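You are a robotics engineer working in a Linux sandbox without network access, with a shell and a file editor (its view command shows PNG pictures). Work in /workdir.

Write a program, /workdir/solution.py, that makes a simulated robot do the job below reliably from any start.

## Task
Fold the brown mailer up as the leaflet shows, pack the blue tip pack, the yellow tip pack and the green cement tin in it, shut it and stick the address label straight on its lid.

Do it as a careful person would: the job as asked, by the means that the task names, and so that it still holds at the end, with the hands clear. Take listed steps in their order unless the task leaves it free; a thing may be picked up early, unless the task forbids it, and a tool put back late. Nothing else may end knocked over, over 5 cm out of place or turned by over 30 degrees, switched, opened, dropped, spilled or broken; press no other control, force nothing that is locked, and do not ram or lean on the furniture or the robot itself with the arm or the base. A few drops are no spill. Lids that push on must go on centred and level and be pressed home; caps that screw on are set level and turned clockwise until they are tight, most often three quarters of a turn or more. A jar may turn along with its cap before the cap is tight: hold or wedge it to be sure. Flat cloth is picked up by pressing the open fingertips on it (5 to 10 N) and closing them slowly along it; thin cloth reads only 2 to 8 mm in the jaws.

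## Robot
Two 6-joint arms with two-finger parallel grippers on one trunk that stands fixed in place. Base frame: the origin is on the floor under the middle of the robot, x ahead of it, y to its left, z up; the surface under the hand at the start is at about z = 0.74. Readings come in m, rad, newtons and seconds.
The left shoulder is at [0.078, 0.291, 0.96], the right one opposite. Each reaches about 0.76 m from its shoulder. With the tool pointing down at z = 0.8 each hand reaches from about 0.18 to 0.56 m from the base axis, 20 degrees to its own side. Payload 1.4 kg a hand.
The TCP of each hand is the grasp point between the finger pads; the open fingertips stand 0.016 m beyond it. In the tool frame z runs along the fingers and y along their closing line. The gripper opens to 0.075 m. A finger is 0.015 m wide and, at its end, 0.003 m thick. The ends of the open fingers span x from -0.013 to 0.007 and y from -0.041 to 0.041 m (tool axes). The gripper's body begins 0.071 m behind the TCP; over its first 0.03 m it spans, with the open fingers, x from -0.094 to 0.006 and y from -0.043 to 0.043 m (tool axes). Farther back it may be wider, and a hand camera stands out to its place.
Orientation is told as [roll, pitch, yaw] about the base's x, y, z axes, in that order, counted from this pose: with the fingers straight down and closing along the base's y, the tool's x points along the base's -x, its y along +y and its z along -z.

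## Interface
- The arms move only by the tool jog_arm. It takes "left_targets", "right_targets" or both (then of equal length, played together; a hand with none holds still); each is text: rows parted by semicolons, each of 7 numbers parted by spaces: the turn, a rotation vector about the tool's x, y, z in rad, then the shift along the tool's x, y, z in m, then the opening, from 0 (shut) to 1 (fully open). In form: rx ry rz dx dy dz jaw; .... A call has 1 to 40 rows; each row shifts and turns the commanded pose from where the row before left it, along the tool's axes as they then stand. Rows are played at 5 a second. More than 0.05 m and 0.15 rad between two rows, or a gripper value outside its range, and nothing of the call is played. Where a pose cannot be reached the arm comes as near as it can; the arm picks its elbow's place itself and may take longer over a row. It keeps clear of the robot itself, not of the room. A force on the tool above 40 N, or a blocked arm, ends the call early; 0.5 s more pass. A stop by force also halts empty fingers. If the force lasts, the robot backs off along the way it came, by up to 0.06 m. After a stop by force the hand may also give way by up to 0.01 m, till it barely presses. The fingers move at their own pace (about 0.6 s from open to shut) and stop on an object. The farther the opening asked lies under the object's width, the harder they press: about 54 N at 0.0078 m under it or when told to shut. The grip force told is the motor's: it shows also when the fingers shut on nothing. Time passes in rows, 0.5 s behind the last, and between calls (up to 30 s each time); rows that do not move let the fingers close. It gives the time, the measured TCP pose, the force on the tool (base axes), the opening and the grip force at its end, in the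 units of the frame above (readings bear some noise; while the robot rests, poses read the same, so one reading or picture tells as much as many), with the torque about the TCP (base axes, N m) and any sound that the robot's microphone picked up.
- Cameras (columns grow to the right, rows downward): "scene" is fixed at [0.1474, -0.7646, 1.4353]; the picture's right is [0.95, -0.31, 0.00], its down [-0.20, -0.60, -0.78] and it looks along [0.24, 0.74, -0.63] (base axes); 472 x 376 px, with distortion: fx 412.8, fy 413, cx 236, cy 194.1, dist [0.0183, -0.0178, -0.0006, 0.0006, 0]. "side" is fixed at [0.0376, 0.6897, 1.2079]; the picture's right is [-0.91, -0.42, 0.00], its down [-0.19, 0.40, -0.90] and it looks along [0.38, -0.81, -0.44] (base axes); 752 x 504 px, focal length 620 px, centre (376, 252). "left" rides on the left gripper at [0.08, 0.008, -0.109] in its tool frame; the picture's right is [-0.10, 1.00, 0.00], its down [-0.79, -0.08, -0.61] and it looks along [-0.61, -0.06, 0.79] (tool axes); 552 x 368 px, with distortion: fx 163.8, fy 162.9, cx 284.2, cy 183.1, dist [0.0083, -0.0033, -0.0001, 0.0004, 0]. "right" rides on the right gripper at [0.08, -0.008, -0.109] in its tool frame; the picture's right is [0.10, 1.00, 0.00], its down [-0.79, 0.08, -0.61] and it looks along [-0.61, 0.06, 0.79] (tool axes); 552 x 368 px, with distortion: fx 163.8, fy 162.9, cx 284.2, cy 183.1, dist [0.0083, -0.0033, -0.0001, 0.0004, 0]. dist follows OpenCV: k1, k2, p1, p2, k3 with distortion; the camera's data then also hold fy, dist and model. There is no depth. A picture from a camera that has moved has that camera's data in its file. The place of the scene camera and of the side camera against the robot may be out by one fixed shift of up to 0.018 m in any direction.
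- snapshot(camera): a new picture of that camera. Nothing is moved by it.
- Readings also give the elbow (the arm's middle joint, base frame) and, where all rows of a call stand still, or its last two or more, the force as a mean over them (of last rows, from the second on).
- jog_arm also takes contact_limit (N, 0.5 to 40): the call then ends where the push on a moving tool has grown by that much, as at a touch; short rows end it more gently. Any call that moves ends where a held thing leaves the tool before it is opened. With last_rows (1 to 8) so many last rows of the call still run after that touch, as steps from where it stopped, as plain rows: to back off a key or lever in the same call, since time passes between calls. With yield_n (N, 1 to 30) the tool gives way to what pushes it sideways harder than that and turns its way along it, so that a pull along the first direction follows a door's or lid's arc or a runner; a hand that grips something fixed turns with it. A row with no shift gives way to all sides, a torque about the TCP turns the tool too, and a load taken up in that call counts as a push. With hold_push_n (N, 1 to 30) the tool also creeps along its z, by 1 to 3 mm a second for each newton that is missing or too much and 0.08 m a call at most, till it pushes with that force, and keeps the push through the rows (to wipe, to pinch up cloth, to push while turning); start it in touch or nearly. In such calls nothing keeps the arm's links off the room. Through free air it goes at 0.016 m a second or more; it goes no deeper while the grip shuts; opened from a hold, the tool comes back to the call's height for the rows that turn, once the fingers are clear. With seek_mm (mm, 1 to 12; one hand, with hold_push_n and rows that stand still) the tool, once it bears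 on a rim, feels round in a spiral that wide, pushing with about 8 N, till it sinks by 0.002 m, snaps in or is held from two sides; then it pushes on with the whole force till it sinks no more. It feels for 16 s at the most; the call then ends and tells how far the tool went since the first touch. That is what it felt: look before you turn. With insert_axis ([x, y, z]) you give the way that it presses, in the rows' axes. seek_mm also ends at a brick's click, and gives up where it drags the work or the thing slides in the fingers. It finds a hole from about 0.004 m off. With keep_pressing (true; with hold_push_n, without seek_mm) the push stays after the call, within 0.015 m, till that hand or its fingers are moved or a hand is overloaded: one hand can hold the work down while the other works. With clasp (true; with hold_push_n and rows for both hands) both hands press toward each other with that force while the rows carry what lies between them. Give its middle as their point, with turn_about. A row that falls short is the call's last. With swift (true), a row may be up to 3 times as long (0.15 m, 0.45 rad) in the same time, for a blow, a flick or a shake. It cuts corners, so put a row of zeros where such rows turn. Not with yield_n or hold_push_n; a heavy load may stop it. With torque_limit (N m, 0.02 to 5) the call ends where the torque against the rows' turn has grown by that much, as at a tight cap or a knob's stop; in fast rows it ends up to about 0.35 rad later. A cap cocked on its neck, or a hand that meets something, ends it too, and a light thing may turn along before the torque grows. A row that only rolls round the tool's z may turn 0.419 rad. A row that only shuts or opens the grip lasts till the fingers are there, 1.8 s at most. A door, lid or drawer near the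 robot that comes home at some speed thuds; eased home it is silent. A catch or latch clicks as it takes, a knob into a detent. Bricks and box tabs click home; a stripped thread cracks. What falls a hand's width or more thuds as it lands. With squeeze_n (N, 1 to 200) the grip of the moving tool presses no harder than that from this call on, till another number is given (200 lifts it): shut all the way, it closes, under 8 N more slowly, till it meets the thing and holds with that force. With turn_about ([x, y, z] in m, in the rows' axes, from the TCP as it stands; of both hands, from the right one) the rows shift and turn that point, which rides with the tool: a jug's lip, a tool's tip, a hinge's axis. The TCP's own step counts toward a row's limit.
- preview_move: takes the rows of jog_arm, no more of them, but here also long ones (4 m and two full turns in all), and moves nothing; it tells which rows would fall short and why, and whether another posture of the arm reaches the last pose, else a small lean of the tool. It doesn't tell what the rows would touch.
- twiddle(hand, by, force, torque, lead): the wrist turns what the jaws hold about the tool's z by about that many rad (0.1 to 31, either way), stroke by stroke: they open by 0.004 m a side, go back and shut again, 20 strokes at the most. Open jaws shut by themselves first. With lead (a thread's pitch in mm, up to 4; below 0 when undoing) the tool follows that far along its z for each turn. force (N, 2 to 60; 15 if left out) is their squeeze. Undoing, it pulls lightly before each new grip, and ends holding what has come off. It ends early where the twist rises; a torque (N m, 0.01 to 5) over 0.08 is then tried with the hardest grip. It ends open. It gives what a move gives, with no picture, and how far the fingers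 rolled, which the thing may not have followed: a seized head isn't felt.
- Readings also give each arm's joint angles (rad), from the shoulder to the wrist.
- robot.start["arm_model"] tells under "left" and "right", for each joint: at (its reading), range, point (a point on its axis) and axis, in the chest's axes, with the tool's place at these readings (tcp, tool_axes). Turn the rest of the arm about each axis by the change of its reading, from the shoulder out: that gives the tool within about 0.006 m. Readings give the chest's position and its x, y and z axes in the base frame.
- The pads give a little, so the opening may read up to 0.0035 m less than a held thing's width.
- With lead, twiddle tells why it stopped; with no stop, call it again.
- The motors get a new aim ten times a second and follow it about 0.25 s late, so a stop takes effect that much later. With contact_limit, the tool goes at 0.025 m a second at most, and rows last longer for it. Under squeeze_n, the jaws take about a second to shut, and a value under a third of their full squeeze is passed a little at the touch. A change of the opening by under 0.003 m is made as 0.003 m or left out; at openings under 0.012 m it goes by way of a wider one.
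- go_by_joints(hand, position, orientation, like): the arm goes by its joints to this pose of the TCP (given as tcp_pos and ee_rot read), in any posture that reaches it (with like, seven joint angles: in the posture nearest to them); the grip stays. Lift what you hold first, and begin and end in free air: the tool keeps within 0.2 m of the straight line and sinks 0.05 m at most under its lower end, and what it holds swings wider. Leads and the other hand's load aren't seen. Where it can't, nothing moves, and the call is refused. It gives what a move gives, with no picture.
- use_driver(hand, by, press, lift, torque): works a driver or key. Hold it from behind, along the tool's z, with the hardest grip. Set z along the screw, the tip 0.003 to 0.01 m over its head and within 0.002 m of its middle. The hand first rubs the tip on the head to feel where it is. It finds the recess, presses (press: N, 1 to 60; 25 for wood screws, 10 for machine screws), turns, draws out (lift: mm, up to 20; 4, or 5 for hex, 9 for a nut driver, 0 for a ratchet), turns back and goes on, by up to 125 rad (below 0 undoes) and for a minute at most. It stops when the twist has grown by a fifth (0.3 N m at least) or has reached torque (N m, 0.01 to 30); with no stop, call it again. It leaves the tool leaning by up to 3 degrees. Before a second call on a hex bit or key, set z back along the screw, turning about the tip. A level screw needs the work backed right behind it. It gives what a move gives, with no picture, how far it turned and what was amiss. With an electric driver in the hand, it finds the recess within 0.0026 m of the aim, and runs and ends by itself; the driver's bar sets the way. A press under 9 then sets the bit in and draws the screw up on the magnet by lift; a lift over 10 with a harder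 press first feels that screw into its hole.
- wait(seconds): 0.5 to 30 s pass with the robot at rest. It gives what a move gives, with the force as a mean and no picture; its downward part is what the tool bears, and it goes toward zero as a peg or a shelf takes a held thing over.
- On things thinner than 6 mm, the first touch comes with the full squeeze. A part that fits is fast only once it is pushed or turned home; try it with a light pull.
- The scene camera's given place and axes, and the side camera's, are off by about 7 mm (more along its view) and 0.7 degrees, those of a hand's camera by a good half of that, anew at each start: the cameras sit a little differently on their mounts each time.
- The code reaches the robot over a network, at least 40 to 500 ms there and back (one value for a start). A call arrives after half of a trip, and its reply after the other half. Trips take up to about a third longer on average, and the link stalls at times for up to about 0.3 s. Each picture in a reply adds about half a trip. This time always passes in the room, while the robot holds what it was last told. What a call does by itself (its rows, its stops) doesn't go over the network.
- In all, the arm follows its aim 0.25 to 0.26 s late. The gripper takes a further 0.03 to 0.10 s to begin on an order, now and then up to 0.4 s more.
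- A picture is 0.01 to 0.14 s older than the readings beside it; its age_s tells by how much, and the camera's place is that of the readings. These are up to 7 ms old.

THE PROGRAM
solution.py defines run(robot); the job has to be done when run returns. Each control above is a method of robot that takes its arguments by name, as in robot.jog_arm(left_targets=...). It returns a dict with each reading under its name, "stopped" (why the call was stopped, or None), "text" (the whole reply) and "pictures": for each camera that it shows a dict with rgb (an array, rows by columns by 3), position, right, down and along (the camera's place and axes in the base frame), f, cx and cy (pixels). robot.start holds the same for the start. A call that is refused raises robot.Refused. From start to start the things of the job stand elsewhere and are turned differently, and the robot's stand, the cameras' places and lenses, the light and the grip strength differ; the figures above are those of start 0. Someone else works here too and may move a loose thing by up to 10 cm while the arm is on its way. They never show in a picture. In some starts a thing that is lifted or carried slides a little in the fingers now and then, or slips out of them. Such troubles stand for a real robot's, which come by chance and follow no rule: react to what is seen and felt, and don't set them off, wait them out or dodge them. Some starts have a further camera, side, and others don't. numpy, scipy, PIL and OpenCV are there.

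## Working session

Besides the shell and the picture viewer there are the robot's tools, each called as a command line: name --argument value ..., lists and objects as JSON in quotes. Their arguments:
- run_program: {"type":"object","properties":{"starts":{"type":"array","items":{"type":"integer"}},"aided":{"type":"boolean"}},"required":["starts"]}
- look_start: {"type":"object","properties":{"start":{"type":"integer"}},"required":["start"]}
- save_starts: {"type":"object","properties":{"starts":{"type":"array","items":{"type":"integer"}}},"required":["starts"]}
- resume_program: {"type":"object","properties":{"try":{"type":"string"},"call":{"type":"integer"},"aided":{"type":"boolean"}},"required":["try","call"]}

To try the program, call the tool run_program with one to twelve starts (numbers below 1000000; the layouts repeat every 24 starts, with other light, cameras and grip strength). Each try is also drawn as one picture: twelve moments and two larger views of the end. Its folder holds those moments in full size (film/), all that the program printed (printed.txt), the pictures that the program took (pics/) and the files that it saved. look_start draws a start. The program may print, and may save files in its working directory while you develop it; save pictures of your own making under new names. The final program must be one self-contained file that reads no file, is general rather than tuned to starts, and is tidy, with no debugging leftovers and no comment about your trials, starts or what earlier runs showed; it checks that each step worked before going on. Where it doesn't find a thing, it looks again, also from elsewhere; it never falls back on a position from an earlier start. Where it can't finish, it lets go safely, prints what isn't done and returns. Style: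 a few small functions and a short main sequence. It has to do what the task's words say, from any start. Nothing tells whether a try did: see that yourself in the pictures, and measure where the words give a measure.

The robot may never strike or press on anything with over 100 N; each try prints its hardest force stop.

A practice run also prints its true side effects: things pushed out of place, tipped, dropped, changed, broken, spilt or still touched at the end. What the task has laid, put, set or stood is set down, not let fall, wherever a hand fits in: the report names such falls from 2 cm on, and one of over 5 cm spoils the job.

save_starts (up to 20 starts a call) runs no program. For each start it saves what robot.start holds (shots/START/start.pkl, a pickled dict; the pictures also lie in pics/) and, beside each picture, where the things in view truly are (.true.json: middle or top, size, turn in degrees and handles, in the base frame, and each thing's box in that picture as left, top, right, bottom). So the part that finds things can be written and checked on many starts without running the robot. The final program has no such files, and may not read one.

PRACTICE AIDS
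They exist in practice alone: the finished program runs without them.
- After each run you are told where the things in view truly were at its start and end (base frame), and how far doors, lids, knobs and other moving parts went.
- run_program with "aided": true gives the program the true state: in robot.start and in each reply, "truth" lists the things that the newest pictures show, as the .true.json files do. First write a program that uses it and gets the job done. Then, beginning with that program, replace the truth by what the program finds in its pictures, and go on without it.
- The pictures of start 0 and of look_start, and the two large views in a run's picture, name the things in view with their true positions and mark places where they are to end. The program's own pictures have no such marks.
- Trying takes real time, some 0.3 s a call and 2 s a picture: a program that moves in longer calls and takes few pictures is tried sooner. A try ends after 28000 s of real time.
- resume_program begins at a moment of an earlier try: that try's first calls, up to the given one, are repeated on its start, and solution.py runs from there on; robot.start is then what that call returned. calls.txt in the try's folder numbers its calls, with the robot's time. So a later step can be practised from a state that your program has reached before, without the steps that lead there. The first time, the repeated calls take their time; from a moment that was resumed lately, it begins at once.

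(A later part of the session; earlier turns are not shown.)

```bash
cd /workdir && cat src/d_see.py src/e_watch.py
```

```text
# ---------------------------------------------------------------- pictures

CREASES = list(PANELS)[1:]
FINGER_RIM = np.array([(.005, .0584, -.041), (.005, .0539, -.031), (.005, .0494, -.021), (.005, .0454, -.011), (.005, .0436, 0),
                       (.005, .0422, .008), (.005, .0409, .016), (.005, .0379, .016), (-.007, .0379, .016),
                       (-.0135, .0379, .008), (-.0205, .0379, 0), (-.0297, .0379, -.011)])


def flap(name):
    """A panel and all that hang on it."""
    return [name] + [part for child, panel in PANELS.items() if panel.parent == name for part in flap(child)]


def rim_samples():
    """Points along the edges of all panels: the panel, the point, the outward normal, and whether the edge is a cut one."""
    found = []
    for k, panel in enumerate(PANELS.values()):
        for a, b, normal in zip(panel.outline, np.roll(panel.outline, -1, 0), panel.normals):
            count = int((norm(b - a) - .004) / .005)
            for point in a + np.outer((np.arange(count) + 1) / (count + 1), b - a):
                cut = all(other.beside(point + normal * .001) > 0 for other in PANELS.values())
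                notch = abs(point[0]) < .014 and point[1] < -.12
                tab = abs(point[0]) > .249 and .017 < abs(point[1]) < .042
                if not notch:
                    found.append((k, point + tab * normal * .002, normal, cut))
    return [np.array(column) for column in zip(*found)]


RIM_PANEL, RIM_POINT, RIM_NORMAL, RIM_CUT = rim_samples()
MOVED_BY = np.array([[name in flap(hinge) for hinge in CREASES] for name in PANELS])


class Solid:
    """The mailer's panels as they stand in the room."""

    def __init__(self, pose, angles):
        frames = fold(angles).values()
        self.turns = pose[0] @ np.array([R for R, _ in frames])
        self.shifts = np.array([t for _, t in frames]) @ pose[0].T + pose[1]

    def depths(self, origin, rays, face=0):
        """How far each ray goes till it meets the middle of the card, or with face -1 or 1 its outer or inner face."""
        nearest = np.full(len(rays), np.inf)
        for panel, R, t in zip(PANELS.values(), self.turns, self.shifts):
            corners = (panel.outline + Z * face * CARD / 2) @ R.T + t - origin
            height = corners[0] @ R[:, 2]
            hit = np.flatnonzero((np.cross(corners, np.roll(corners, -1, 0)) * height @ rays.T).min(0) > 0)
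            nearest[hit] = np.minimum(nearest[hit], height / (rays[hit] @ R[:, 2]))
        return nearest

    def leverage(self, panels, points, pulls):
        """How far points of panels go along their pulls for a degree of each crease."""
        hinges = apply(self.turns, [p.hinge for p in PANELS.values()]) + self.shifts
        spins = apply(self.turns, [p.axis for p in PANELS.values()])
        return rad(dot(spins[1:], np.cross(points[:, None] - hinges[1:], pulls[:, None]))) * MOVED_BY[panels]


def balanced(rgb):
    """The picture with its grey things made neutral."""
    rgb = rgb.astype(np.float32)
    few = rgb[::4, ::4].reshape(-1, 3) + 1
    share = few / few.mean(1, keepdims=True)
    return rgb / np.median(share[(np.ptp(share, axis=1) < .24) & (few.max(1) < 245)], 0).astype(np.float32)


def sample(image, pixels):
    """Bilinear values at pixels [rows, columns, 2]; nan outside the picture."""
    return cv2.remap(image, pixels.astype(np.float32), None, cv2.INTER_LINEAR, borderValue=(np.nan,) * 4)


class View:
    """A picture and its camera. error is the part of the estimate that places the camera."""

    def __init__(self, name, picture, error, arm=None, q=None, effort=0):
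        self.name, self.error, self.arm, self.q, self.effort = name, error, arm, q, effort
        self.given = np.array(picture['position']), exp(log(np.c_[picture['right'], picture['down'], picture['along']]))
        self.lens = np.array([[picture['f'], 0, picture['cx']], [0, picture.get('fy', picture['f']), picture['cy']], [0, 0, 1]])
        self.dist, self.f = np.array(picture.get('dist', np.zeros(5)), float), picture['f']
        self.rgb = balanced(picture['rgb'])
        self.grey = self.rgb.mean(2)
        self.red = self.rgb[..., 0] - self.rgb[..., 2]
        self.brown = cv2.GaussianBlur(self.red / (3 * self.grey + 1), (0, 0), .7)
        self.wobble = np.repeat([.0006, .0025], 3) * (1 + 3 * np.any(effort) if arm else .3)
        self.jitter = np.zeros(6)
        self.locate()

    def locate(self):
        """Places the camera by the present estimate."""
        position, R = self.given
        if self.arm:
            (read, T0), (tcp, T) = self.arm.chain(self.q)[:2], self.arm.true(self.q, self.effort)[:2]
            position, R = tcp + T @ ((position - read) @ T0 + self.error[12:15]), T @ exp(self.error[15:]) @ T0.T @ R
        else:
            position, R = position + self.error[:3], exp(self.error[3:]) @ R
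        self.position, self.R = position + self.jitter[:3], exp(self.jitter[3:]) @ R

    def sensitivity(self):
        """The camera's shift and turn for a change in each of its errors."""
        columns, position, R = [], self.position, self.R
        for change in np.eye(len(self.error)) * 1e-5:
            self.error += change
            self.locate()
            self.error -= change
            columns.append(np.r_[self.position - position, log(self.R @ R.T)] / 1e-5)
        self.locate()
        return np.array(columns).T

    def project(self, points):
        """Pixels of points; those behind the camera land far outside the picture."""
        seen = (points - self.position) @ self.R
        x, y = (seen[..., k] / np.maximum(seen[..., 2], 1e-4) for k in (0, 1))
        (k1, k2, p1, p2, k3), r = self.dist, np.minimum(x * x + y * y, 5 if self.arm else 1)
        gain = 1 + r * (k1 + r * (k2 + r * k3))
        bent = np.stack([x * gain + 2 * p1 * x * y + p2 * (r + 2 * x * x), y * gain + p1 * (r + 2 * y * y) + 2 * p2 * x * y], -1)
        return np.where(seen[..., 2:] > .02, bent * self.lens.diagonal()[:2] + self.lens[:2, 2], -1e4)

    def mask(self, centres, radii):
        """Marks what the robot's spheres hide, and sorts a grid of rays into card and not card."""
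        step = round(self.grey.shape[1] / 140)
        pixels = np.stack(np.meshgrid(*(np.arange(0, n, step) for n in self.grey.shape[::-1])), -1)
        rays = unit(np.c_[cv2.undistortPoints(pixels.reshape(-1, 1, 2).astype(float), self.lens, self.dist)[:, 0],
                          np.ones(pixels.size // 2)])
        seen = (centres - self.position) @ self.R
        far = norm(seen, axis=1)
        cone = np.sqrt(np.maximum(1 - ((radii + .003) / far) ** 2, 0)) + (far < radii + .02)
        hidden = (rays @ unit(seen).T > cone).any(1).reshape(pixels.shape[:2]).astype(np.float32)
        hidden = cv2.warpAffine(hidden, np.eye(2, 3) * step, self.grey.shape[::-1]) > .3
        self.open = np.where(hidden | ((self.grey < 42) & (self.brown < .09)), np.nan, 1).astype(np.float32)
        votes = np.nan_to_num(np.clip((self.brown - .075) / .02, -1, 1) * self.open)[::step, ::step].ravel()
        self.rays, self.votes = rays[votes != 0], votes[votes != 0]

    def overlap(self, solid):
        """How much more card than background the picture shows where the mailer should be."""
        return self.votes[solid.depths(self.position, self.rays @ self.R.T) < np.inf].sum()

    def rim(self, solid):
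        """The mailer's edges that stand against the background: panels, points, and the outward way across the ray."""
        R = solid.turns[RIM_PANEL]
        points, normals, faces = apply(R, RIM_POINT) + solid.shifts[RIM_PANEL], apply(R, RIM_NORMAL), R[..., 2]
        rays = points - self.position
        out = unit(np.cross(np.cross(faces, normals), rays))
        out *= np.sign(dot(out, normals))[:, None]
        outmost = faces * (np.sign(dot(out, faces)) * CARD / 2)[:, None]
        points = points + outmost * np.where(RIM_CUT & (dot(normals, rays) < 0), -.45, 1)[:, None]
        reach = 4 * norm(rays, axis=1)[:, None] / self.f
        keep = np.isfinite(sample(self.open, self.project(points + out * [-reach, reach]))).all(0) & (abs(dot(out, normals)) > .12)
        for gap, face in (.0005, -1), (.0005, 1), (.003, 0), (reach, 0):
            keep &= solid.depths(self.position, rays + outmost + out * gap, face) == np.inf
        return RIM_PANEL[keep], points[keep], out[keep]

    def across(self, points, out):
        """Pixels of edge points, the edge's outward normals in the picture, and pixels per metre along them."""
        pixels = self.project(points)
        moved = np.stack([self.project(points + 1e-5 * way) - pixels for way in np.eye(3)], 1) / 1e-5
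        along = np.einsum('ni,nij->nj', np.cross(out, points - self.position), moved)
        normals = unit(along[:, ::-1] * [1, -1])
        pulls = apply(moved, normals)
        sign = np.sign(dot(pulls, out))[:, None]
        return pixels, normals * sign, pulls * sign

    def card_edges(self, pixels, normals, reach):
        """For each normal, the nearest offset within reach at which brown turns to grey; nan where there is none."""
        offsets = np.arange(-int(reach.max()) - 4, int(reach.max()) + 4.6, .5)
        brown, red, free = np.moveaxis(sample(np.dstack([self.brown, self.red, self.open]),
                                              pixels[:, None] + normals[:, None] * offsets[:, None]), -1, 0)
        i = np.arange(8, len(offsets) - 9)
        inside, outside = (brown[:, i - 8] + brown[:, i - 6]) / 2, (brown[:, i + 8] + brown[:, i + 6]) / 2
        middle = (red[:, i - 6] + red[:, i + 6]) / 2
        before, after = red[:, i] - middle, red[:, i + 1] - middle
        found = offsets[i] + .5 * before / np.maximum(before - after, 1e-6) + .225
        good = (before > 0) & (after <= 0) & (inside > .1) & (inside < .3) & (outside < inside - .07) & (outside < .09)
        good &= (free[:, i + 8] * free[:, i - 6] == 1) & (abs(found) < reach[:, None])
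        return np.where(good.any(1), found[np.arange(len(found)), np.where(good, abs(found), 99).argmin(1)], np.nan)

    def strength(self, name):
        """How much each pixel looks like the rim of a thing."""
        r, g, b = np.moveaxis(self.rgb / (3 * self.grey[..., None] + 30), -1, 0)
        if name == LABEL:
            return np.log(self.grey + 10) * self.open
        hue = {'blue': b - (r + g) / 2 - .03, 'yellow': np.minimum(2 * g - r - b, r - b) - .025, 'green': g - np.maximum(r, b) - .02}
        return np.clip(hue[name.split()[0]] / .12, 0, 1) * self.open

    def contrast(self, image, corners, width):
        """How much stronger an image is just inside the outline of a convex body than just outside it."""
        pixels = self.project(corners)
        if pixels.min() < -2000:
            return 0
        hull = cv2.convexHull(pixels.astype(np.float32))[:, 0]
        sides = np.roll(hull, -1, 0) - hull
        along = hull + sides * np.linspace(.05, .95, 12)[:, None, None]
        normals = unit(sides[:, ::-1] * [1, -1]) * max(width * self.f / norm(corners[0] - self.position), .8)
        return np.nansum((sample(image, along - normals) - sample(image, along + normals)) * norm(sides, axis=1))

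    def finger_shift(self):
        """How far the open fingers show from where the camera's mount puts them, in tool axes."""
        tcp, T = self.arm.true(self.q)[:2]
        ends = np.concatenate([np.stack([FINGER_RIM[:-1], FINGER_RIM[1:]], 1), np.stack([FINGER_RIM[1:], FINGER_RIM[:-1]], 1) * [1, -1, 1]])
        ends = np.repeat(ends, 3, 0) @ T.T + tcp
        points = ends[:, 0] + (ends[:, 1] - ends[:, 0]) * np.resize([.2, .5, .8], len(ends))[:, None]
        out, shift = np.cross(points - self.position, ends[:, 1] - ends[:, 0]), np.zeros(3)
        for reach in 12, 8, 4, 2, 2:
            pixels, normals, pulls = self.across(points + shift, out)
            offsets = np.arange(-reach - 3, reach + 3.1, .25)
            grey = sample(self.grey, pixels[:, None] + normals[:, None] * offsets[:, None])
            i = np.arange(8, len(offsets) - 8)
            rise = np.where(grey[:, i - 8] < 85, grey[:, i + 2] - grey[:, i - 2], 0) * np.exp(-(offsets[i] / reach / 2) ** 2)
            best = i[rise.argmax(1)]
            ramp = np.take_along_axis(grey, best[:, None] + np.arange(-6, 7), 1)
            contrast = ramp[:, -1] - ramp[:, 0]
            gaps = offsets[best] + (6.5 - np.clip((ramp - ramp[:, :1]) / np.maximum(contrast, 1)[:, None], 0, 1).sum(1)) / 4
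            clear = contrast > 25
            shift += robust_fit(pulls[clear], gaps[clear], np.ones(clear.sum()), reach / 4, np.eye(3) * 1e4, np.zeros(3))[0]
        return shift @ T


def robust_fit(J, gaps, weights, scale, information, pull):
    """The step that closes most gaps, against a prior that asks for pull; also its information and the gaps left."""
    step = np.zeros(len(pull))
    for _ in range(5):
        weighed = J.T * (weights / (1 + ((gaps - J @ step) / scale) ** 2))
        step = np.linalg.solve(weighed @ J + information, weighed @ gaps + information @ pull)
    return step, weighed @ J + information, gaps - J @ step


def climb(score, start, strides, rounds):
    """A pattern search for a higher score, with strides that halve from round to round."""
    best, top = np.array(start, float), score(np.array(start, float))
    for moves in (np.vstack([np.diag(strides), -np.diag(strides)]) / 2 ** k for k in range(rounds)):
        for _ in range(8):
            scores = [score(best + move) for move in moves]
            if max(scores) <= top:
                break
            best, top = best + moves[np.argmax(scores)], max(scores)
    return best, top




# ---------------------------------------------------------------- keeping track

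SLOTS = {'left': slice(0, 18), 'right': slice(18, 36), 'scene': slice(36, 42), 'side': slice(42, 48)}
POSE, BENDS = slice(48, 51), slice(51, 67)
ARM_DOUBT = np.r_[rad([.35, .35, .4, 2.5, 1.3, 1.2]), .01, .003, .003, rad([.1, .3, .1]), [.004] * 3, rad([.3] * 3)]
ARM_BIAS = np.eye(18)[10] * rad(-.85)
CAMERA_DOUBT = np.r_[[.015] * 3, rad([.8] * 3)]


def placed(x, y, yaw):
    return turn(Z, yaw), np.array([x, y, TABLE])


class Watcher(Mover):
    """Keeps one estimate, with its covariance, of the errors of arms and cameras and of the mailer's place and creases."""

    def __init__(self, robot):
        super().__init__(robot)
        self.state, self.things, self.locked, self.depth = np.zeros(BENDS.stop), {}, {}, .69
        self.arms = {hand: Arm(robot.start['arm_model'][hand], np.array(robot.start['chest position']), self.state[SLOTS[hand]])
                     for hand in HANDS}
        self.fixed = [name for name in ('scene', 'side') if name in robot.start['pictures']]
        self.forget()
        self.resume()

    def forget(self):
        """Sets the estimate back to a flat blank somewhere in front of the robot."""
        self.angles = dict.fromkeys(CREASES, 0.)
        self.state[:] = np.r_[ARM_BIAS, ARM_BIAS, np.zeros(12), .4, 0, -90, np.zeros(len(CREASES))]
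        self.cov = np.diag(np.r_[ARM_DOUBT, ARM_DOUBT, CAMERA_DOUBT, CAMERA_DOUBT, .02, .02, 4, np.ones(len(CREASES))] ** 2)

    @property
    def pose(self):
        return placed(*self.state[POSE])

    def blocks(self):
        """What the hands must keep off: the things found, and all that stands behind the work and beyond the feeder."""
        if LABEL not in self.things:
            return {'unknown': Block(np.array([.6, 0, TABLE]), 0, (.9, 2, .17))}
        label = self.things[LABEL]
        return {**self.things, 'feeder': feeder_under(label), 'leaflet': Block(np.array([self.depth + .2, -.4, TABLE]), 0, (.4, 1.3, .7)),
                'tools': Block(np.array([.6, label.centre[1] - .55, TABLE]), 0, (.9, .8, .18))}

    def view(self, name, reply=None):
        """A camera's picture, out of a reply or taken anew."""
        self.last = reply or self.robot.snapshot(camera=name)
        rider = ()
        if name in HANDS:
            force, spot = self.pose[0] @ self.felt(name).force, self.goal[name].spot
            rider = self.arms[name], self.joints(name), self.arms[name].effort(self.joints(name), force, spot) * self.goal[name].force.any()
        view = View(name, self.last['pictures'][name], self.state[SLOTS[name]], *rider)
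        view.mask(*map(np.concatenate, zip(*(self.arms[h].balls(self.joints(h), self.width(h)) for h in HANDS))))
        return view

    def rows(self, view, solid):
        """The rim points of a view, and how they move across the rim with the state and with the camera's jitter."""
        panels, points, out = view.rim(solid)
        pixels, normals, pulls = view.across(points, out)
        by_state, by_jitter = np.zeros((len(points), len(self.state))), -np.c_[pulls, np.cross(points - view.position, pulls)]
        by_state[:, SLOTS[view.name]] = by_jitter @ view.errors
        by_state[:, POSE] = np.c_[pulls[:, :2], rad(np.cross(points - self.pose[1], pulls)[:, 2])]
        by_state[:, BENDS] = solid.leverage(panels, points, pulls)
        return pixels, normals, norm(pulls, axis=1), by_state, by_jitter

    def refine(self, views, reaches=(2, 1, .5, .2, 0)):
        """Draws the estimate to the card's edges in the pictures. Gives the share of the edges that it has met."""
        self.state[BENDS] = [self.angles[name] for name in CREASES]
        prior, n = self.state.copy(), len(self.state)
        information = block_diag(np.linalg.inv(self.cov), *(np.diag(view.wobble ** -2) for view in views))
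        for view in views:
            view.errors = view.sensitivity()
        for reach in reaches:
            solid, parts = Solid(self.pose, self.angles), []
            for k, view in enumerate(views):
                pixels, normals, zoom, by_state, by_jitter = self.rows(view, solid)
                if len(pixels):
                    noise = np.hypot(.35, .0005 * zoom)
                    window = np.clip(reach * np.sqrt(dot(by_state @ self.cov, by_state)), 1.5 + 2 * noise, 30)
                    parts.append((np.c_[by_state, np.kron(np.eye(len(views))[k], by_jitter)], view.card_edges(pixels, normals, window),
                                  np.minimum(zoom / 1000, 1) / 3 / np.maximum(noise, window / 8) ** 2, np.maximum(noise, window / 4), noise))
            if not parts:
                return 0
            J, gaps, weights, scales, noise = map(np.concatenate, zip(*parts))
            met = np.isfinite(gaps)
            step, known, left = robust_fit(J[met], gaps[met], weights[met], scales[met], information,
                                           np.r_[prior - self.state, -np.ravel([view.jitter for view in views])])
            self.state += step[:n]
            self.angles.update(zip(CREASES, self.state[BENDS]))
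            for view, change in zip(views, step[n:].reshape(-1, 6)):
                view.jitter += change
                view.locate()
        self.cov = np.linalg.inv(known)[:n, :n]
        self.trace('count', len(gaps))
        return (abs(left) < 2.5 * noise[met]).sum() / max(len(gaps), 30)

    def unsettle(self, shift, spin, **bends):
        """Forgets the creases' old doubts, and allows for a slide of the mailer."""
        self.cov[BENDS], self.cov[:, BENDS] = 0, 0
        self.angles.update(self.locked)
        bends.update(dict.fromkeys(self.locked, .3))
        self.cov[BENDS, BENDS] = np.diag([bends.get(name, np.clip(abs(self.angles[name]) / 4, .7, 2.5)) ** 2 for name in CREASES])
        self.cov[POSE, POSE] += np.diag([shift, shift, spin]) ** 2

    def overlap(self, views, place=None, **angles):
        solid = Solid(self.pose if place is None else placed(*place), {**self.angles, **angles})
        return sum(view.overlap(solid) for view in views)

    def sight_fingers(self, views):
        """Places a hand's camera against its own open fingers, as these pictures show them."""
        view = views[0]
        tcp, T = view.arm.true(view.q)[:2]
        H = np.zeros((3, len(self.state)))
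        H[:, SLOTS[view.name]][:, 12:] = -np.c_[np.eye(3), np.cross(np.eye(3), (tcp - view.position) @ T).T]
        gain = self.cov @ H.T @ np.linalg.inv(H @ self.cov @ H.T + np.eye(3) * .0006 ** 2)
        self.state += gain @ np.median([view.finger_shift() for view in views], 0)
        self.cov -= gain @ H @ self.cov
        for view in views:
            view.locate()

    def scan(self, views, spans):
        """Sets each of some creases to the angle within its span that suits the pictures best."""
        for name, span in spans.items():
            marks, expected = steps(*span, 5), self.angles[name]
            scores = [self.overlap(views, **{name: a}) - 2 * np.sqrt(abs(a - expected)) for a in (expected, *marks)]
            self.angles[name] = (expected, *marks)[np.argmax(scores)]

    def search(self, views, spins=(-20, 0, 20)):
        """Finds the mailer anew, around the place where it was thought to be."""
        seeds = self.state[POSE] + list(product((-.07, 0, .07), (-.07, 0, .07), spins))
        seeds = sorted(seeds, key=partial(self.overlap, views))[-3:]
        place = max((climb(partial(self.overlap, views), seed, [.03, .03, 10], 4) for seed in seeds), key=lambda found: found[1])[0]
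        self.state[POSE] = place
        self.unsettle(.006, 2)

    def look(self, *names, spans=None):
        """Brings the estimate up to date with new pictures. Gives how far the mailer was from its expected place."""
        views, before = [self.view(name) for name in names], self.state[POSE].copy()
        self.scan(views, spans or {})
        self.unsettle(.004, 1.5, **dict.fromkeys(spans or {}, 5))
        kept = self.state.copy(), self.cov.copy(), dict(self.angles)
        met = self.refine(views)
        if met < .5:
            views += [self.view(name) for name in self.fixed if name not in names]
            self.state[:], self.cov, self.angles = deepcopy(kept)
            self.search(views)
            self.scan(views, spans or {})
            met = self.refine(views)
        if met < .7:
            self.state[:POSE.start], self.cov = kept[0][:POSE.start], kept[1]
        self.trace('look', views, met)
        return norm((self.state[POSE] - before) * [1, 1, rad(.2)])

    def spot(self, name, views):
        """A thing's rough place, from the pictures laid out on a level plane through it; None if it does not show."""
        thing, cell = Block(Z * (TABLE + (FEEDER[2] if name == LABEL else SIZES[name][2] * .7)), 0, (*SIZES[name][:2], 1)), .003
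        xs, ys = np.arange(.1, .9, cell), np.arange(*(-.65, -.05) if name == LABEL else (-.25, .6), cell)
        ground = xs[:, None, None] * U + ys[:, None] * V + thing.centre
        layers = np.array([sample(view.strength(name), view.project(ground)) for view in views])
        seen = np.isfinite(layers).sum(0)
        plan = np.nansum(layers, 0) / np.maximum(seen, 1)
        plan = np.where(seen > 0, plan, np.median(plan[seen > 0]) if seen.any() else 0).astype(np.float32)
        patch = np.arange(-35, 36)[:, None, None] * cell * U + np.arange(-35, 36)[:, None] * cell * V + thing.centre
        found = []
        for yaw in range(-140, -39, 5) if name == LABEL else [0] if name == TIN else range(0, 180, 10):
            gap = thing._replace(yaw=yaw).gaps(patch)
            rim, rest = abs(gap + .002) < .005, ((gap > .012) & (gap < .022)) | ((gap < -.014) & (name != TIN))
            if name == LABEL:
                rim, rest = gap < 0, (gap > .003) & (feeder_under(thing._replace(yaw=yaw)).gaps(patch - Z * .03) < 0)
            scores = cv2.filter2D(plan, -1, (rim / rim.sum() - rest / rest.sum()).astype(np.float32))
            i, j = np.unravel_index(scores.argmax(), scores.shape)
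            found.append((scores[i, j], xs[i], ys[j], yaw))
        score, *place = max(found)
        self.trace('spot', name, score)
        return place if score > (.35 if name == LABEL else .15) else None

    def find(self, name, views, near=None):
        """Finds a thing in the pictures; a view from near by has the last word on its place."""
        place = self.spot(name, views)
        if place is None:
            raise Failed(f'the {name} is not to be seen')
        thing = Block(Z * (TABLE + (FEEDER[2] if name == LABEL else SIZES[name][2] / 2)), 0, SIZES[name])
        for width, chosen in (.005, views), (.0025, views), (.0015, [near] if near else views):
            images = [view.strength(name) for view in chosen]

            def score(place):
                return sum(view.contrast(image, thing.moved(*place).corners(), width) for view, image in zip(chosen, images))
            place = climb(score, place, np.array([1, 1, 1000 * (name != TIN)]) * width, 4)[0]
        self.things[name] = thing.moved(*place)
        self.trace('found', name)
```

```bash
cd /workdir && cat src/f_hand.py src/g_place.py tools/dev.py tools/dry.py
```

```text
# ---------------------------------------------------------------- handling

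SURVEY = [(.38, .12, .91, 15, -25, 0), (.43, .16, .87, 35, -35, 30), (.49, .06, .88, 18, 0, 40), (.36, -.04, .87, 10, 0, 90),
          (.33, .07, .88, 0, 0, -30), (.4, .03, .87, 8, 0, -90), (.47, -.06, .87, 30, 10, -40), (.36, .05, .87, 38, 30, -20)]
LOOKOUTS = [(.36, .3, .95, 35, 0, 0), (.25, .25, .95, 0, 0, 60), (.45, .2, .97, 50, 20, 0)]
Load = namedtuple('Load', 'grip low high')


class Handler(Watcher):
    """Moves that all steps share."""

    def hover(self, hand, x, y, z, tilt, swing=0, roll=0, jaw=OPEN):
        """Travels to a place given for the left hand, or to its mirror image for the right one."""
        (R, t), arm = self.pose, self.arms[hand]
        place = np.array([x, y * arm.side, z])
        out = turn(Z, swing * arm.side) @ unit((place - arm.foot) * [1, 1, 0])
        hand_axes = axes(out * np.sin(rad(tilt)) - Z * np.cos(rad(tilt)), -out) @ turn(Z, roll * arm.side)
        self.travel(hand, Aim(place, hand_axes, jaw).moved(R.T, -R.T @ t))

    def leave(self, hand):
        """Takes a pressing hand off its work."""
        if self.goal[hand].force.any():
            slack = self.aim(hand).but(force=NONE)
            self.move(**{hand: [slack, slack.by(Z * .01), slack.by(unit(Z - slack.R[:, 2]) * .05)]})

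    def park(self, *hands):
        """Puts hands up on their own sides."""
        for hand in hands:
            self.leave(hand)
            self.hover(hand, .3, .3, .97, 17, jaw=self.goal[hand].jaw)

    def approach(self, hand, aim, look=True):
        """Travels to an aim, once the other hand has made room for it, and sees that the mailer is still there."""
        other = OTHER[hand]
        there = self.arms[hand].balls(self.solve(hand, [aim])[0][0], aim.jaw)
        busy = self.goal[other].force.any() or self.goal[other].jaw == 0
        if not busy and gap_between(there, self.arms[other].balls(self.joints(other), OPEN)) < .04:
            self.park(other)
        self.leave(hand)
        self.travel(hand, aim)
        if look and self.look(hand) > .018:
            raise Failed('the mailer has moved')

    def touch_down(self, hand, aim, push=6, look=True):
        """Comes down gently on an aim, and presses."""
        self.approach(hand, aim.by(Z * .045), look)
        self.move(**{hand: [aim.by(Z * h, force=NONE) for h in (.008, .004, .001, -.001)] + [aim.but(force=aim.force * Z)]}, push=push)

    def grasped(self, hand, low=.0008, high=.005):
        self.trace('pinch', hand)
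        if not low < self.width(hand) < high:
            raise Failed(f'the {hand} hand missed its grip')

    def pinch(self, hand, aim, way=None, high=.005):
        """Comes in along the fingers, or from another way, and shuts them on card."""
        aim = aim.on(TIP).but(force=NONE, jaw=.03)
        self.approach(hand, aim.by(-aim.R[:, 2] * .055 if way is None else way))
        self.move(**{hand: [aim, aim.but(jaw=0)]}, step=.012, squeeze=200)
        self.grasped(hand, high=high)

    def let_go(self, hand, jaw=.03, back=.055):
        aim = self.felt(hand).on(TIP).but(force=NONE)
        self.move(**{hand: [aim, aim.but(jaw=jaw), aim.by(-aim.R[:, 2] * back, jaw=jaw)]})

    def carries(self, hand):
        """Whether a hand still has the thing that it took."""
        if hand in self.loads and not self.loads[hand].low < self.width(hand) < self.loads[hand].high:
            self.unload(hand)
        return hand in self.loads

    def unload(self, hand):
        del self.loads[hand]
        self.arms[hand].load = np.zeros((0, 4))

    def back_off(self):
        """Frees the hands from whatever they touch but do not carry, and parks them."""
        for hand in sorted(HANDS, key=self.holding):
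            with suppress(Failed):
                if self.carries(hand):
                    self.move(**{hand: self.felt(hand).by(Z * .04, force=NONE)})
                elif self.felt(hand).tcp[2] < .21:
                    self.let_go(hand, np.clip(self.width(hand) + .01, .025, OPEN))
        for hand in sorted(HANDS, key=lambda hand: -self.felt(hand).tcp[2]):
            with suppress(Failed):
                self.park(hand)

    def put_back(self):
        """Sets what the hands still carry down where they took it."""
        for hand in filter(self.carries, HANDS):
            grip = self.loads[hand].grip.moved(self.pose[0].T, -self.pose[0].T @ self.pose[1])
            with suppress(Failed):
                self.approach(hand, grip.by(Z * .05), look=False)
                self.move(**{hand: grip}, step=.008)
                self.unload(hand)
        self.back_off()

    def stands(self, hand, spots, brace=NONE, height=CARD):
        """Ways for a hand to press the mailer down with both fingertips, each as hard as the soft arm may."""
        arm, (R, t) = self.arms[hand], self.pose
        costs, aims = [], []
        for (cost, spot), tilt, swing, flip in product(spots, (12, 28, 42), range(-120, 121, 30), (0, 180)):
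            out = turn(Z, swing) @ unit(((t - arm.foot) @ R + [*spot, 0]) * [1, 1, 0])
            hand_axes = axes(out * np.sin(rad(tilt)) - Z * np.cos(rad(tilt)), -out) @ turn(Z, flip)
            costs.append(cost)
            aims.append(Aim([*spot, height], hand_axes, .03, brace - 25 * Z, TOE if flip else HEEL))
        q = self.solve(hand, aims)[0]
        forces = np.maximum(25 * np.minimum(*(bearable(arm.effort(q, R @ f - 25 * Z)) for f in (NONE, 1.3 * brace))), 13)
        slacks = arm.slack(self.solve(hand, [aim.by(Z * .05) for aim in aims])[0])
        return [(cost + (25 - f) / 40, [aim.but(force=brace - f * Z)])
                for cost, aim, f, slack in zip(costs, aims, forces, slacks) if slack > 0]

    def team(self, hand, options, states, touch, spots, brace=NONE):
        """Picks one of the options for a hand's work, and has the other hand hold the mailer down for it."""
        other = OTHER[hand]
        work = self.rank(hand, options, states, touch, keep=40)
        stands = self.stands(other, spots, brace)
        held = self.aim(other).but(force=brace + self.aim(other).force * Z)
        if self.holding(other):
            stands += [(cost - .25, [held]) for cost, spot in spots if norm(held.p[:2] - spot) < .015]
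        choice, stand = self.pair(work, self.rank(other, stands, states, keep=400))
        if stands[stand][1][0] is not held:
            self.leave(hand)
            self.touch_down(other, stands[stand][1][0])
        return choice

    def pick(self, hand, options, states, touch, later=None):
        """Picks one of the options for a hand's work next to the other hand, which may go to a later aim meanwhile."""
        beside = [self.aim(OTHER[hand])] + [later or self.aim(OTHER[hand])] * (len(options[0][1]) - 1)
        other = self.rank(OTHER[hand], [(0, beside)], [{}])[0]._replace(grade=1.1)
        return self.pair(self.rank(hand, options, states, touch, keep=40), [other])[0]

    def check(self, name, expected, least):
        """Looks whether a crease that has just been bent has stayed so."""
        self.angles[name] = expected
        self.look(*HANDS, 'scene', spans={name: (0, expected + 20)})
        if self.angles[name] < least:
            raise Failed(f'the {name} has not stayed up')

    def persist(self, step, *creases, tries=4):
        """Runs a step. If it fails, the hands back off, look at the creases in question and try again."""
        for self.attempt in range(tries):
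            try:
                return step()
            except Failed as trouble:
                if self.attempt == tries - 1:
                    raise
                print(f'Trying again, as {trouble}.')
            self.back_off()
            for _ in range(2):
                self.look(*HANDS, *self.fixed, spans={name: (0, 110) for name in creases if name not in self.locked})

    def calibrate(self):
        """Finds the flat blank, and learns the errors of arms and cameras from pictures of it."""
        self.forget()
        views = [self.view(name) for name in (*HANDS, *self.fixed)]
        self.search(views, range(-180, 180, 30))
        self.state[POSE][2] = (self.state[POSE][2] + 270) % 360 - 270
        self.unsettle(.02, 4)
        for hand in HANDS:
            self.park(OTHER[hand])
            for place in SURVEY:
                self.hover(hand, *place)
                views.append(self.view(hand))
            self.sight_fingers([view for view in views if view.name == hand])
        self.park('right')
        met = self.refine(views, (2, 1.5, 1, .5, .25, .1, 0, 0))
        self.trace('look', views, met)
        if met < .8:
            raise Failed('the flat mailer is not to be made out')

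    def locate(self, name):
        """Finds a thing with all cameras, if need be from other places."""
        hand = 'right' if name == LABEL else 'left'
        for place in LOOKOUTS:
            with suppress(Failed):
                return self.find(name, [self.view(camera) for camera in (hand, *self.fixed)])
            self.hover(hand, *place)
        self.find(name, [self.view(hand)])

    def sight(self, hand, name):
        """Looks at a thing from near by, and sees that it is still where it was."""
        before, view = self.things[name], self.view(hand)
        self.find(name, [view, self.view('scene')], view)
        if norm(self.things[name].centre - before.centre) > .02:
            raise Failed(f'the {name} has moved')

    def place_of(self, name):
        """A thing's middle and turn in the mailer's frame."""
        (R, t), thing = self.pose, self.things[name]
        return (thing.centre - t) @ R, thing.yaw - self.state[POSE][2]


# ---------------------------------------------------------------- making room

MIDWAY = np.array([.41, 0, -90])
SHEET = np.vstack([RIM_POINT[::2], [(u, v, 0) for u, v in product((-.04, 0, .04), np.arange(-.09, .28, .04))]])
FINGER_ROOM = np.array([(s * u, v, 0) for s in (-1, 1) for u, v in ((.275, -.015), (.275, .015), (.173, .09))] + [(.17, -.09, 0), (.13, -.135, 0)])
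HANDLES = [(0, 'outer', .135, 0), (0, 'back ear', .118, .09), (0, 'front ear', .118, -.09), (.2, 'base', .07, 0), (.25, 'back', .07, .09)]


def leaning(tilt, yaw=0):
    """Tool axes with the jaws level and the fingers pointing down and ahead."""
    return turn(Z, yaw) @ turn(U, tilt) @ axes(-Z, -V)


def laid_at(places, points=SHEET):
    """Points of the flat blank when it lies at some places."""
    return np.concatenate([points @ R.T + t for R, t in starmap(placed, places)])


def separation(a, b):
    return norm((a - b) * [1, 1, rad(.15)], axis=-1)


def lack(room, need):
    return max(1 - room / need, 0)


class Placer(Handler):
    def shift(self, name, goal, square=False):
        """Slides an item to a place with two fingertips on its top; with square, it is turned to lie fore and aft."""
        def ways():
            (centre, yaw), (R, t) = self.place_of(name), self.pose
            out = unit((centre - (self.arms['left'].foot - t) @ R) * [1, 1, 0])
            heading, spin = deg(np.arctan2(-out[0], out[1])), (-yaw % 180 - 90) * (square and name != TIN)
            start, end = (p * [1, 1, 0] - .008 * out + Z * SIZES[name][2] for p in (centre, (goal - t) @ R))
            pull = 2 * unit(end - start) - 5 * Z
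            return [(tilt / 300 + abs(swing) / 200 + (1 - share) * abs(spin) / 200,
                     [Aim(start, leaning(tilt, heading + swing), .022, pull, HEEL),
                      Aim(end, leaning(min(tilt, 25) if square else tilt, heading + swing + share * spin), .022, pull, HEEL)])
                    for tilt, swing, share in product((5, 20, 35, 45, 50, 55), (-30, -15, 0, 15, 30), (1, .5, 0))]
        best = self.rank('left', ways(), [{}], [name, 'leaflet'])[0]
        self.trace('pair', best, best)
        self.approach('left', ways()[best.index][1][0].by(Z * .045), look=False)
        self.sight('left', name)
        start, end = ways()[best.index][1]
        self.move(left=[start.by(Z * h, force=NONE) for h in (.008, .004, .001)] + [start.but(force=-5 * Z), start, end], step=.015, push=3)
        self.leave('left')
        self.things[name] = self.things[name].moved(*goal[:2], self.things[name].yaw)
        self.locate(name)

    def carried_to(self, aim, place):
        """Aims that ride with the mailer from where it lies to a place."""
        R, t = self.pose
        return [aim.moved(R.T @ T, (s - t) @ R) for T, s in starmap(placed, np.linspace(self.state[POSE], place, 4))]

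    def toward(self, place):
        """The next place on the way to another one, at most a moderate turn away."""
        way = place - self.state[POSE]
        return self.state[POSE] + way / np.ceil(abs(way[2]) / 32 + .01)

    def slide(self, place):
        """Drags the mailer to a place with the fingertips of both hands on its lid if it is shut, else on its flat parts."""
        flat, options = [name for name, (R, _) in fold(self.angles).items() if R[2, 2] > .997], {}
        for hand, s in SIDES.items():
            if 'lid' in self.locked:
                stands = self.stands(hand, [(0, (s * .072, v)) for v in (-.025, 0, .025)], height=LID)
            else:
                stands = self.stands(hand, [(cost, (s * u, v)) for cost, name, u, v in HANDLES if name in flat or f'{hand} {name}' in flat])
            options[hand] = [(cost, self.carried_to(aim.but(force=-7 * Z), place)[::3]) for cost, (aim,) in stands]
        chosen = self.pair(*(self.rank(hand, options[hand], [{}], ['lid'], keep=60) for hand in HANDS))
        aims = {hand: options[hand][k][1][0] for hand, k in zip(HANDS, chosen)}
        for hand in HANDS:
            self.touch_down(hand, aims[hand], push=3)
        ways = {hand: self.carried_to(aim, place) for hand, aim in aims.items()}
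        self.move(step=.01, push=3, **{hand: [b.but(force=b.force + 3 * unit(b.p - a.p)) for a, b in zip(way, way[1:])] + way[-1:]
                                       for hand, way in ways.items()})
        self.move(**{hand: way[-1].by((way[-1].p - self.felt(hand).p) * [1, 1, 0]) for hand, way in ways.items()})
        self.state[POSE] = place
        for hand in HANDS:
            self.leave(hand)
        self.unsettle(.006, 2)
        self.look(*HANDS, 'scene')

    def take_wall(self, hand):
        """Takes a finished side wall between the fingers."""
        grip = Aim([SIDES[hand] * .095, -.01, .05], leaning(29))
        self.pinch(hand, grip, high=.016)
        return grip

    def tow(self, place):
        """Draws the mailer to a place by a finished side wall."""
        hand = 'left' if 'left outer' in self.locked and self.state[POSE][1] > place[1] else 'right'
        self.park(OTHER[hand])
        self.move(**{hand: self.carried_to(self.take_wall(hand), place)}, step=.01)
        self.state[POSE] = place
        self.let_go(hand, back=.08)
        self.unsettle(.006, 2)
        self.look(hand, 'scene')

    def crowding(self, places):
        """What it costs to move the flat blank through some places and to work on it at the last one; also the items in the way."""
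        points = np.vstack([laid_at(places), laid_at(places[-1:], FINGER_ROOM)])
        room, feeder = {name: self.things[name].gaps(points).min() for name in ITEMS}, self.blocks()['feeder'].gaps(points)
        blocking = [name for name in ITEMS if room[name] < .003 and name not in self.stuck]
        cost = sum(.3 if name in blocking else .04 * lack(room[name], .015) + 40 * max(-room[name], 0) for name in ITEMS)
        cost += lack(feeder.min(), .01) + .2 * lack(feeder[-len(FINGER_ROOM):].min(), .045)
        cost += 20 * (max(points[:, 0].max() - self.depth, 0) + max(self.edge - .03 - points[:, 0].min(), 0))
        return cost, blocking

    def plan(self):
        """Chooses the working place, and the places on the way there. Gives also the items that have to make way."""
        def awkward(home):
            room = laid_at([home], FINGER_ROOM)
            return abs(home - MIDWAY) @ [1.5, 1.5, .01] + 50 * (max(self.edge - room[:, 0].min(), 0) + max(room[:, 1].max() - self.brink, 0))

        def swept(path):
            return np.vstack([np.linspace(a, b, 8) for a, b in zip([here, *path], path)])
        here = self.state[POSE].copy()
        homes = np.array(list(product(np.arange(.39, .461, .01), np.arange(-.12, .091, .01), range(-100, -79, 5))))
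        homes = sorted(homes, key=lambda home: awkward(home) + self.crowding([home])[0])[:12]
        detours = list(product((-.03, 0, .03), (-.06, -.03, 0, .03), (-10, 0, 10)))
        paths = [path for home in homes for path in [[home]] + [[(here + home) / 2 + detour, home] for detour in detours]]
        path = min(paths, key=lambda path: awkward(path[-1]) + self.crowding(swept(path))[0] + .04 * len(path)
                   + .5 * separation(np.array([here, *path[:-1]]), np.array(path)).sum())
        return path, swept(path), self.crowding(swept(path))[1]

    def refuge(self, name, needed, near):
        """A place near another one to which an item can be slid, clear of some points; None if there is none."""
        def cost(goal):
            way = [item.moved(*p[:2], item.yaw) for p in np.linspace(item.centre, goal, 6)[1:]]
            corners = way[-1].corners()
            return (norm(goal - near) + lack(way[-1].gaps(needed).min(), .015) + .3 * lack(way[-1].gaps(others).min(), .025)
                    + lack(min(block.gaps(np.vstack([lying, others])).min() for block in way) + .01, .012)
                    + 50 * (max(self.edge - corners[:, 0].min(), 0) + max(corners[:, 1].max() - self.brink, 0) + max(goal[0] - self.depth, 0)))
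        item, solid = self.things[name], Solid(self.pose, self.angles)
        lying = (apply(solid.turns[RIM_PANEL], RIM_POINT) + solid.shifts[RIM_PANEL])[::3]
        others = np.vstack([thing.corners() for other, thing in self.things.items() if other != name])
        goal = min((near + [dx, dy, 0] for dx, dy in product(np.arange(-.15, .151, .015), repeat=2)), key=cost)
        return goal if cost(goal) < .7 else None

    def survey(self):
        """Finds the things, and notes how far the table and the free room are known to reach."""
        for name in (LABEL, *ITEMS):
            self.locate(name)
        points = np.vstack([laid_at([self.state[POSE]]), *(self.things[name].corners() for name in ITEMS)])
        self.edge, self.brink = points[:, 0].min() - .002, points[:, 1].max() + .02
        self.depth = max(self.depth, points[:len(SHEET), 0].max())

    def lay_out(self):
        """Slides the blank to a working place where both hands get at it, and the items out of its way."""
        self.stuck = set()
        for _ in range(10):
            path, places, blocking = self.plan()
            self.trace('plan', np.round(path, 3), blocking)
            self.home, needed = path[-1], np.vstack([laid_at(places[::-2]), laid_at(path[-1:], FINGER_ROOM)])
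            goal = self.refuge(blocking[0], needed, self.things[blocking[0]].centre) if blocking else None
            if goal is not None:
                self.shift(blocking[0], goal)
            elif blocking:
                self.stuck.add(blocking[0])
            elif separation(self.state[POSE], self.home) > .012:
                self.slide(self.toward(path[0]))
            else:
                return
        raise Failed('there is no room for the mailer')

    def settle(self, play=.025):
        """Brings the mailer back if it is off its working place; after a mishap, the items are looked for again."""
        if self.locked:
            for _ in range(4):
                if separation(self.state[POSE], self.home) > play:
                    (self.slide if 'lid' in self.locked else self.tow)(self.toward(self.home))
        elif self.attempt or separation(self.state[POSE], self.home) > play:
            for name in ITEMS:
                self.locate(name)
            if separation(self.state[POSE], self.home) > play or self.crowding([self.state[POSE]])[1]:
                self.lay_out()


import os, pickle, re, time
np.set_printoptions(precision=2,suppress=True,linewidth=200)
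def mm(v): return '['+' '.join('%d'%x for x in np.round(np.array(v)*1e3))+']'
def pname(n):
    n=n[13:]
    return {'front wall':'front','back wall':'back'}.get(n) or n.replace(' wall top',' top').replace(' wall','').replace('lid wing','wing').replace('tuck flap','tuck').replace('lid tuck','tuck')
def short(n): return ''.join(w[0] for w in n.split()) if ' ' in n else n[:2].upper()
def notes(r): return ' // '.join(l for l in r['text'].split('\n') if l and not l.startswith(('t:','left_','right_','chest','left joints','right joints','stops so far')))
LOG=[None]
def say(*a):
    if LOG[0] is None: LOG[0]=open('log.txt','a',buffering=1)
    print(*a,file=LOG[0])
class Count:
    def __init__(s,r,n): s.r=r; s.n=n; s.start=r.start; s.Refused=r.Refused; s.truth={}
    def __getattr__(s,name):
        def f(**k):
            s.n+=1; r=getattr(s.r,name)(**k)
            if name=='snapshot':
                s.truth.update({t['name']:t for t in r.get('truth',[])})
                os.makedirs('views',exist_ok=True); pic=r['pictures'][k['camera']]
                pickle.dump((k['camera'],{**r,'pictures':{k['camera']:{**pic,'rgb':cv2.imencode('.png',pic['rgb'])[1]}}},s.bot.dump()),open('views/%03d.pkl'%s.n,'wb'))
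            else:
                s.truth={}
                if notes(r): say('  NOTE',s.n,notes(r)[:160])
            return r
        return f
class Done(Exception): pass
class Dev(Labeller):
    first=last=ck=None; off=np.zeros(3); n_edges=0; stage=0; dry=False
    def __init__(s,robot):
        start=robot.start; s.robot=Count(robot,0); s.robot.bot=s; s.skip=0
        if s.ck:
            d=pickle.load(open(s.ck,'rb')); s.robot.start={**start,'arm_model':d['am'],'pictures':dict.fromkeys(d['fixed']),'chest position':d['chest']}
        Labeller.__init__(s,s.robot); s.am=s.robot.start['arm_model']; s.chest=s.robot.start['chest position']
        if s.ck: s.restore(d); s.skip=s.stage+1; s.stage=0
    def dump(s):
        d={k:v for k,v in vars(s).items() if k not in('robot','arms','goal','things','last','skip','loads')}
        return deepcopy(dict(d,goal={h:vars(g) for h,g in s.goal.items()},things={n:tuple(b) for n,b in s.things.items()},load=s.arms['left'].load,n=s.robot.n))
    def restore(s,d):
        d=deepcopy(d); s.state[:]=d.pop('state'); s.robot.n=d.pop('n'); s.arms['left'].load=d.pop('load'); s.goal={h:Aim(**g) for h,g in d.pop('goal').items()}; s.things={n:Block(*b) for n,b in d.pop('things').items()}; vars(s).update(d)
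    def persist(s,step,*a,**k):
        s.stage+=1
        if s.stage<s.skip: return
        name=getattr(step,'__name__',None) or step.func.__name__+' '+str(step.args[0])
        say('==',s.stage,name,'call',s.robot.n,'t',s.last['t'])
        def logged():
            try: return step()
            except Failed as e: say('  FAILED',s.robot.n,e); raise
        Labeller.persist(s,logged,*a,**k)
        if not s.dry: pickle.dump(s.dump(),open('ck%d.pkl'%s.stage,'wb'))
        if s.stage==s.stop: raise Done
    def tell(s,h):
        f=s.felt(h); return '%s %s d%s F%s w%.1f'%(h[0],mm(f.p),mm(f.p-s.aim(h).p),mm(f.force/1e3),s.width(h)*1e3)
    def follow(s,hand,at,marks,*a):
        try: Labeller.follow(s,hand,at,marks,*a)
        finally: say('  follow',round(marks[-1]),s.tell(hand))
    def trace(s,kind,*a):
        T=s.robot.truth
        if kind=='count': s.n_edges=a[0]
        elif kind=='step': pass
        elif kind=='travel':
            if a[2].max()>.4: say('  travel',*a[:3])
        elif kind=='pair':
            gap=min(gap_between(a[0].true,a[1].true).min(),gap_between(a[0].told,a[1].told).min()) if a[0] is not a[1] else .099
            say('  pair',a[0].index,a[1].index,'%.2f'%a[0].margins[0],mm(a[0].margins[1:]),'%.2f'%a[1].margins[0],mm(a[1].margins[1:]),mm([gap]))
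        elif kind=='look':
            m=T.get('brown mailer'); A={pname(n):t['now'] for n,t in T.items() if 'now' in t}; e=''
            if m:
                d=s.state[POSE]-[*m['centre'][:2],m['yaw']]
                if len(a[0])>8: s.off=d; say('  offsets',*(deg(s.arms[h].error[:6]).round(1) for h in HANDS),d)
                d=d-s.off; e='err%s %.1f'%(mm(d[:2]),d[2])+(' TILT %g'%m['tilt'] if m['tilt'] else '')
            say('  look',s.robot.n,''.join(v.name[0] if v.name!='side' else 'S' for v in a[0][:5]),'q%.2f n%d'%(a[1],s.n_edges),mm(s.state[48:50]),'%.1f'%s.state[50],e,
                ' '.join('%s%.0f'%(short(n),s.angles[n])+('(%.0f)'%A[n] if n in A else '') for n in CREASES if n not in s.locked and (abs(s.angles[n])>2.5 or abs(A.get(n,0))>2.5)))
        elif kind=='found':
            b,t=s.things[a[0]],T.get(a[0]); say('  found',short(a[0]),'%.2f'%s.score,mm(b.centre[:2]),'%.0f'%b.yaw,*(['err',mm((b.centre-t['centre'])[:2]-s.off[:2]),'%.1f'%((b.yaw-t['yaw']-s.off[2]+90)%180-90)] if t else []))
        elif kind=='spot': s.score=a[1]
        elif kind=='plan': say('  plan',*('%.3f,%.3f,%.0f'%tuple(p) for p in a[0]),*map(short,a[1]))
        elif a[0] in HANDS: say('  '+kind,s.robot.n,s.tell(a[0]))
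        else: say('  '+kind,*a)
Dev.stop=0
def develop(source=None,stage=0,stop=0):
    def run(robot):
        start=os.getcwd().split('start')[-1]; Dev.stop=stop; Dev.ck=source and f'/workdir/runs/{source}_start{start}/ck{stage}.pkl'
        bot=Dev(robot)
        try:
            fold_up(bot); Packer.pack_all(bot) if bot.skip<=15 else setattr(bot,"stage",15); shut(bot); label(bot); bot.back_off(); say('DONE',bot.last['t'])
            for c in bot.fixed: bot.view(c)
        except Done: say('STOP',bot.robot.n)
        except Failed as e: print('FAILED at stage',bot.stage,e)
    return run
import sys,pickle,glob,json,time,os,io
for f in sorted(glob.glob('/workdir/src/[a-z]_*.py'))+['/workdir/tools/dev.py']: exec(compile(open(f).read(),f,'exec'))
def things(s): return {t['name']:t for f in glob.glob(f'/workdir/shots/{s}/pics/*.true.json') for t in json.load(open(f))['things']}
class Fake:
    Refused=KeyError
    def __init__(s,start): s.start=pickle.load(open(f'/workdir/shots/{start}/start.pkl','rb')); s.start.update(text='',stopped=None)
    def __getattr__(s,n): return lambda **k:s.start
class Dry(Dev):
    dry=True; roomy=False
    def joints(s,h): return s.wanted[h] if h in s.wanted else Dev.joints(s,h)
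    def look(s,*a,**k): s.angles.update(s.locked); return 0
    def view(s,*a): pass
    def grasped(s,*a,**k): pass
    def inside(s,n): s.travel('left', Aim([0, .02, .13], leaning(15), OPEN)); return True
    def sight(s,*a): pass
    def carries(s,h): return h in s.loads
    def shove(s,*a): s.clicks+=1
    def locate(s,n):
        t=s.T[n]; s.things.setdefault(n,Block(np.array(t['centre']),t['yaw'],SIZES[n]))
    def shift(s,n,goal,square=False):
        say('  shift',short(n),mm(s.things[n].centre[:2]),mm(goal[:2])); Dev.shift(s,n,goal,square)
        if square: s.things[n]=s.things[n]._replace(yaw=0)
    def calibrate(s):
        m=s.T['brown mailer']; s.state[POSE]=*m['centre'][:2],m['yaw']
        for h in HANDS:
            s.park(OTHER[h])
            for p in SURVEY: s.hover(h,*p)
        s.park('right')
    def back_off(s): raise Done
def dry(start,stop=0,setup=None):
    LOG[0]=io.StringIO(); Dry.stop=stop; b=Dry(Fake(start)); b.T=things(start)
    if setup: setup(b)
    try: fold_up(b); b.pack_all(); shut(b); label(b); say('DONE')
    except Done: pass
    except Failed as e: say('FAILED',e)
    return LOG[0].getvalue()
def brief(start):
    import contextlib,traceback
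    t=time.time()
    with contextlib.redirect_stdout(io.StringIO()):
        try: L=dry(start,int(sys.argv[2])).split('\n')
        except Exception: return traceback.format_exc()[-250:]
    out=[]; st=0
    for l in L:
        if l.startswith('=='): st=l.split()[1]
        if l.startswith('  pair'):
            v=[float(x) for x in re.findall(r'-?[\d.]+',l)][2:]
            if min(v[0],v[5])<.06 or min(v[1],v[6])<5 or min(v[2],v[7])<3 or min(v[3],v[8])<-13 or min(v[4],v[9])<3 or v[10]<15: out.append('@'+st+' '+' '.join('%s%g'%(k,x) for k,x,lim in zip('qtscoQTSCOg',v,(.06,5,3,-13,3)*2+(15,)) if x<lim))
        elif l.startswith(('  travel','  FAIL','FAIL','DONE','  shift','  lift')): out.append('@'+st+l)
    return '%d (%.0fs) '%(start,time.time()-t)+re.sub(' +',' ',' '.join(out))
if __name__=='__main__':
    from multiprocessing import Pool
    with Pool(2) as p:
        for l in p.imap(brief,eval(sys.argv[1])): print(l,flush=True)
```

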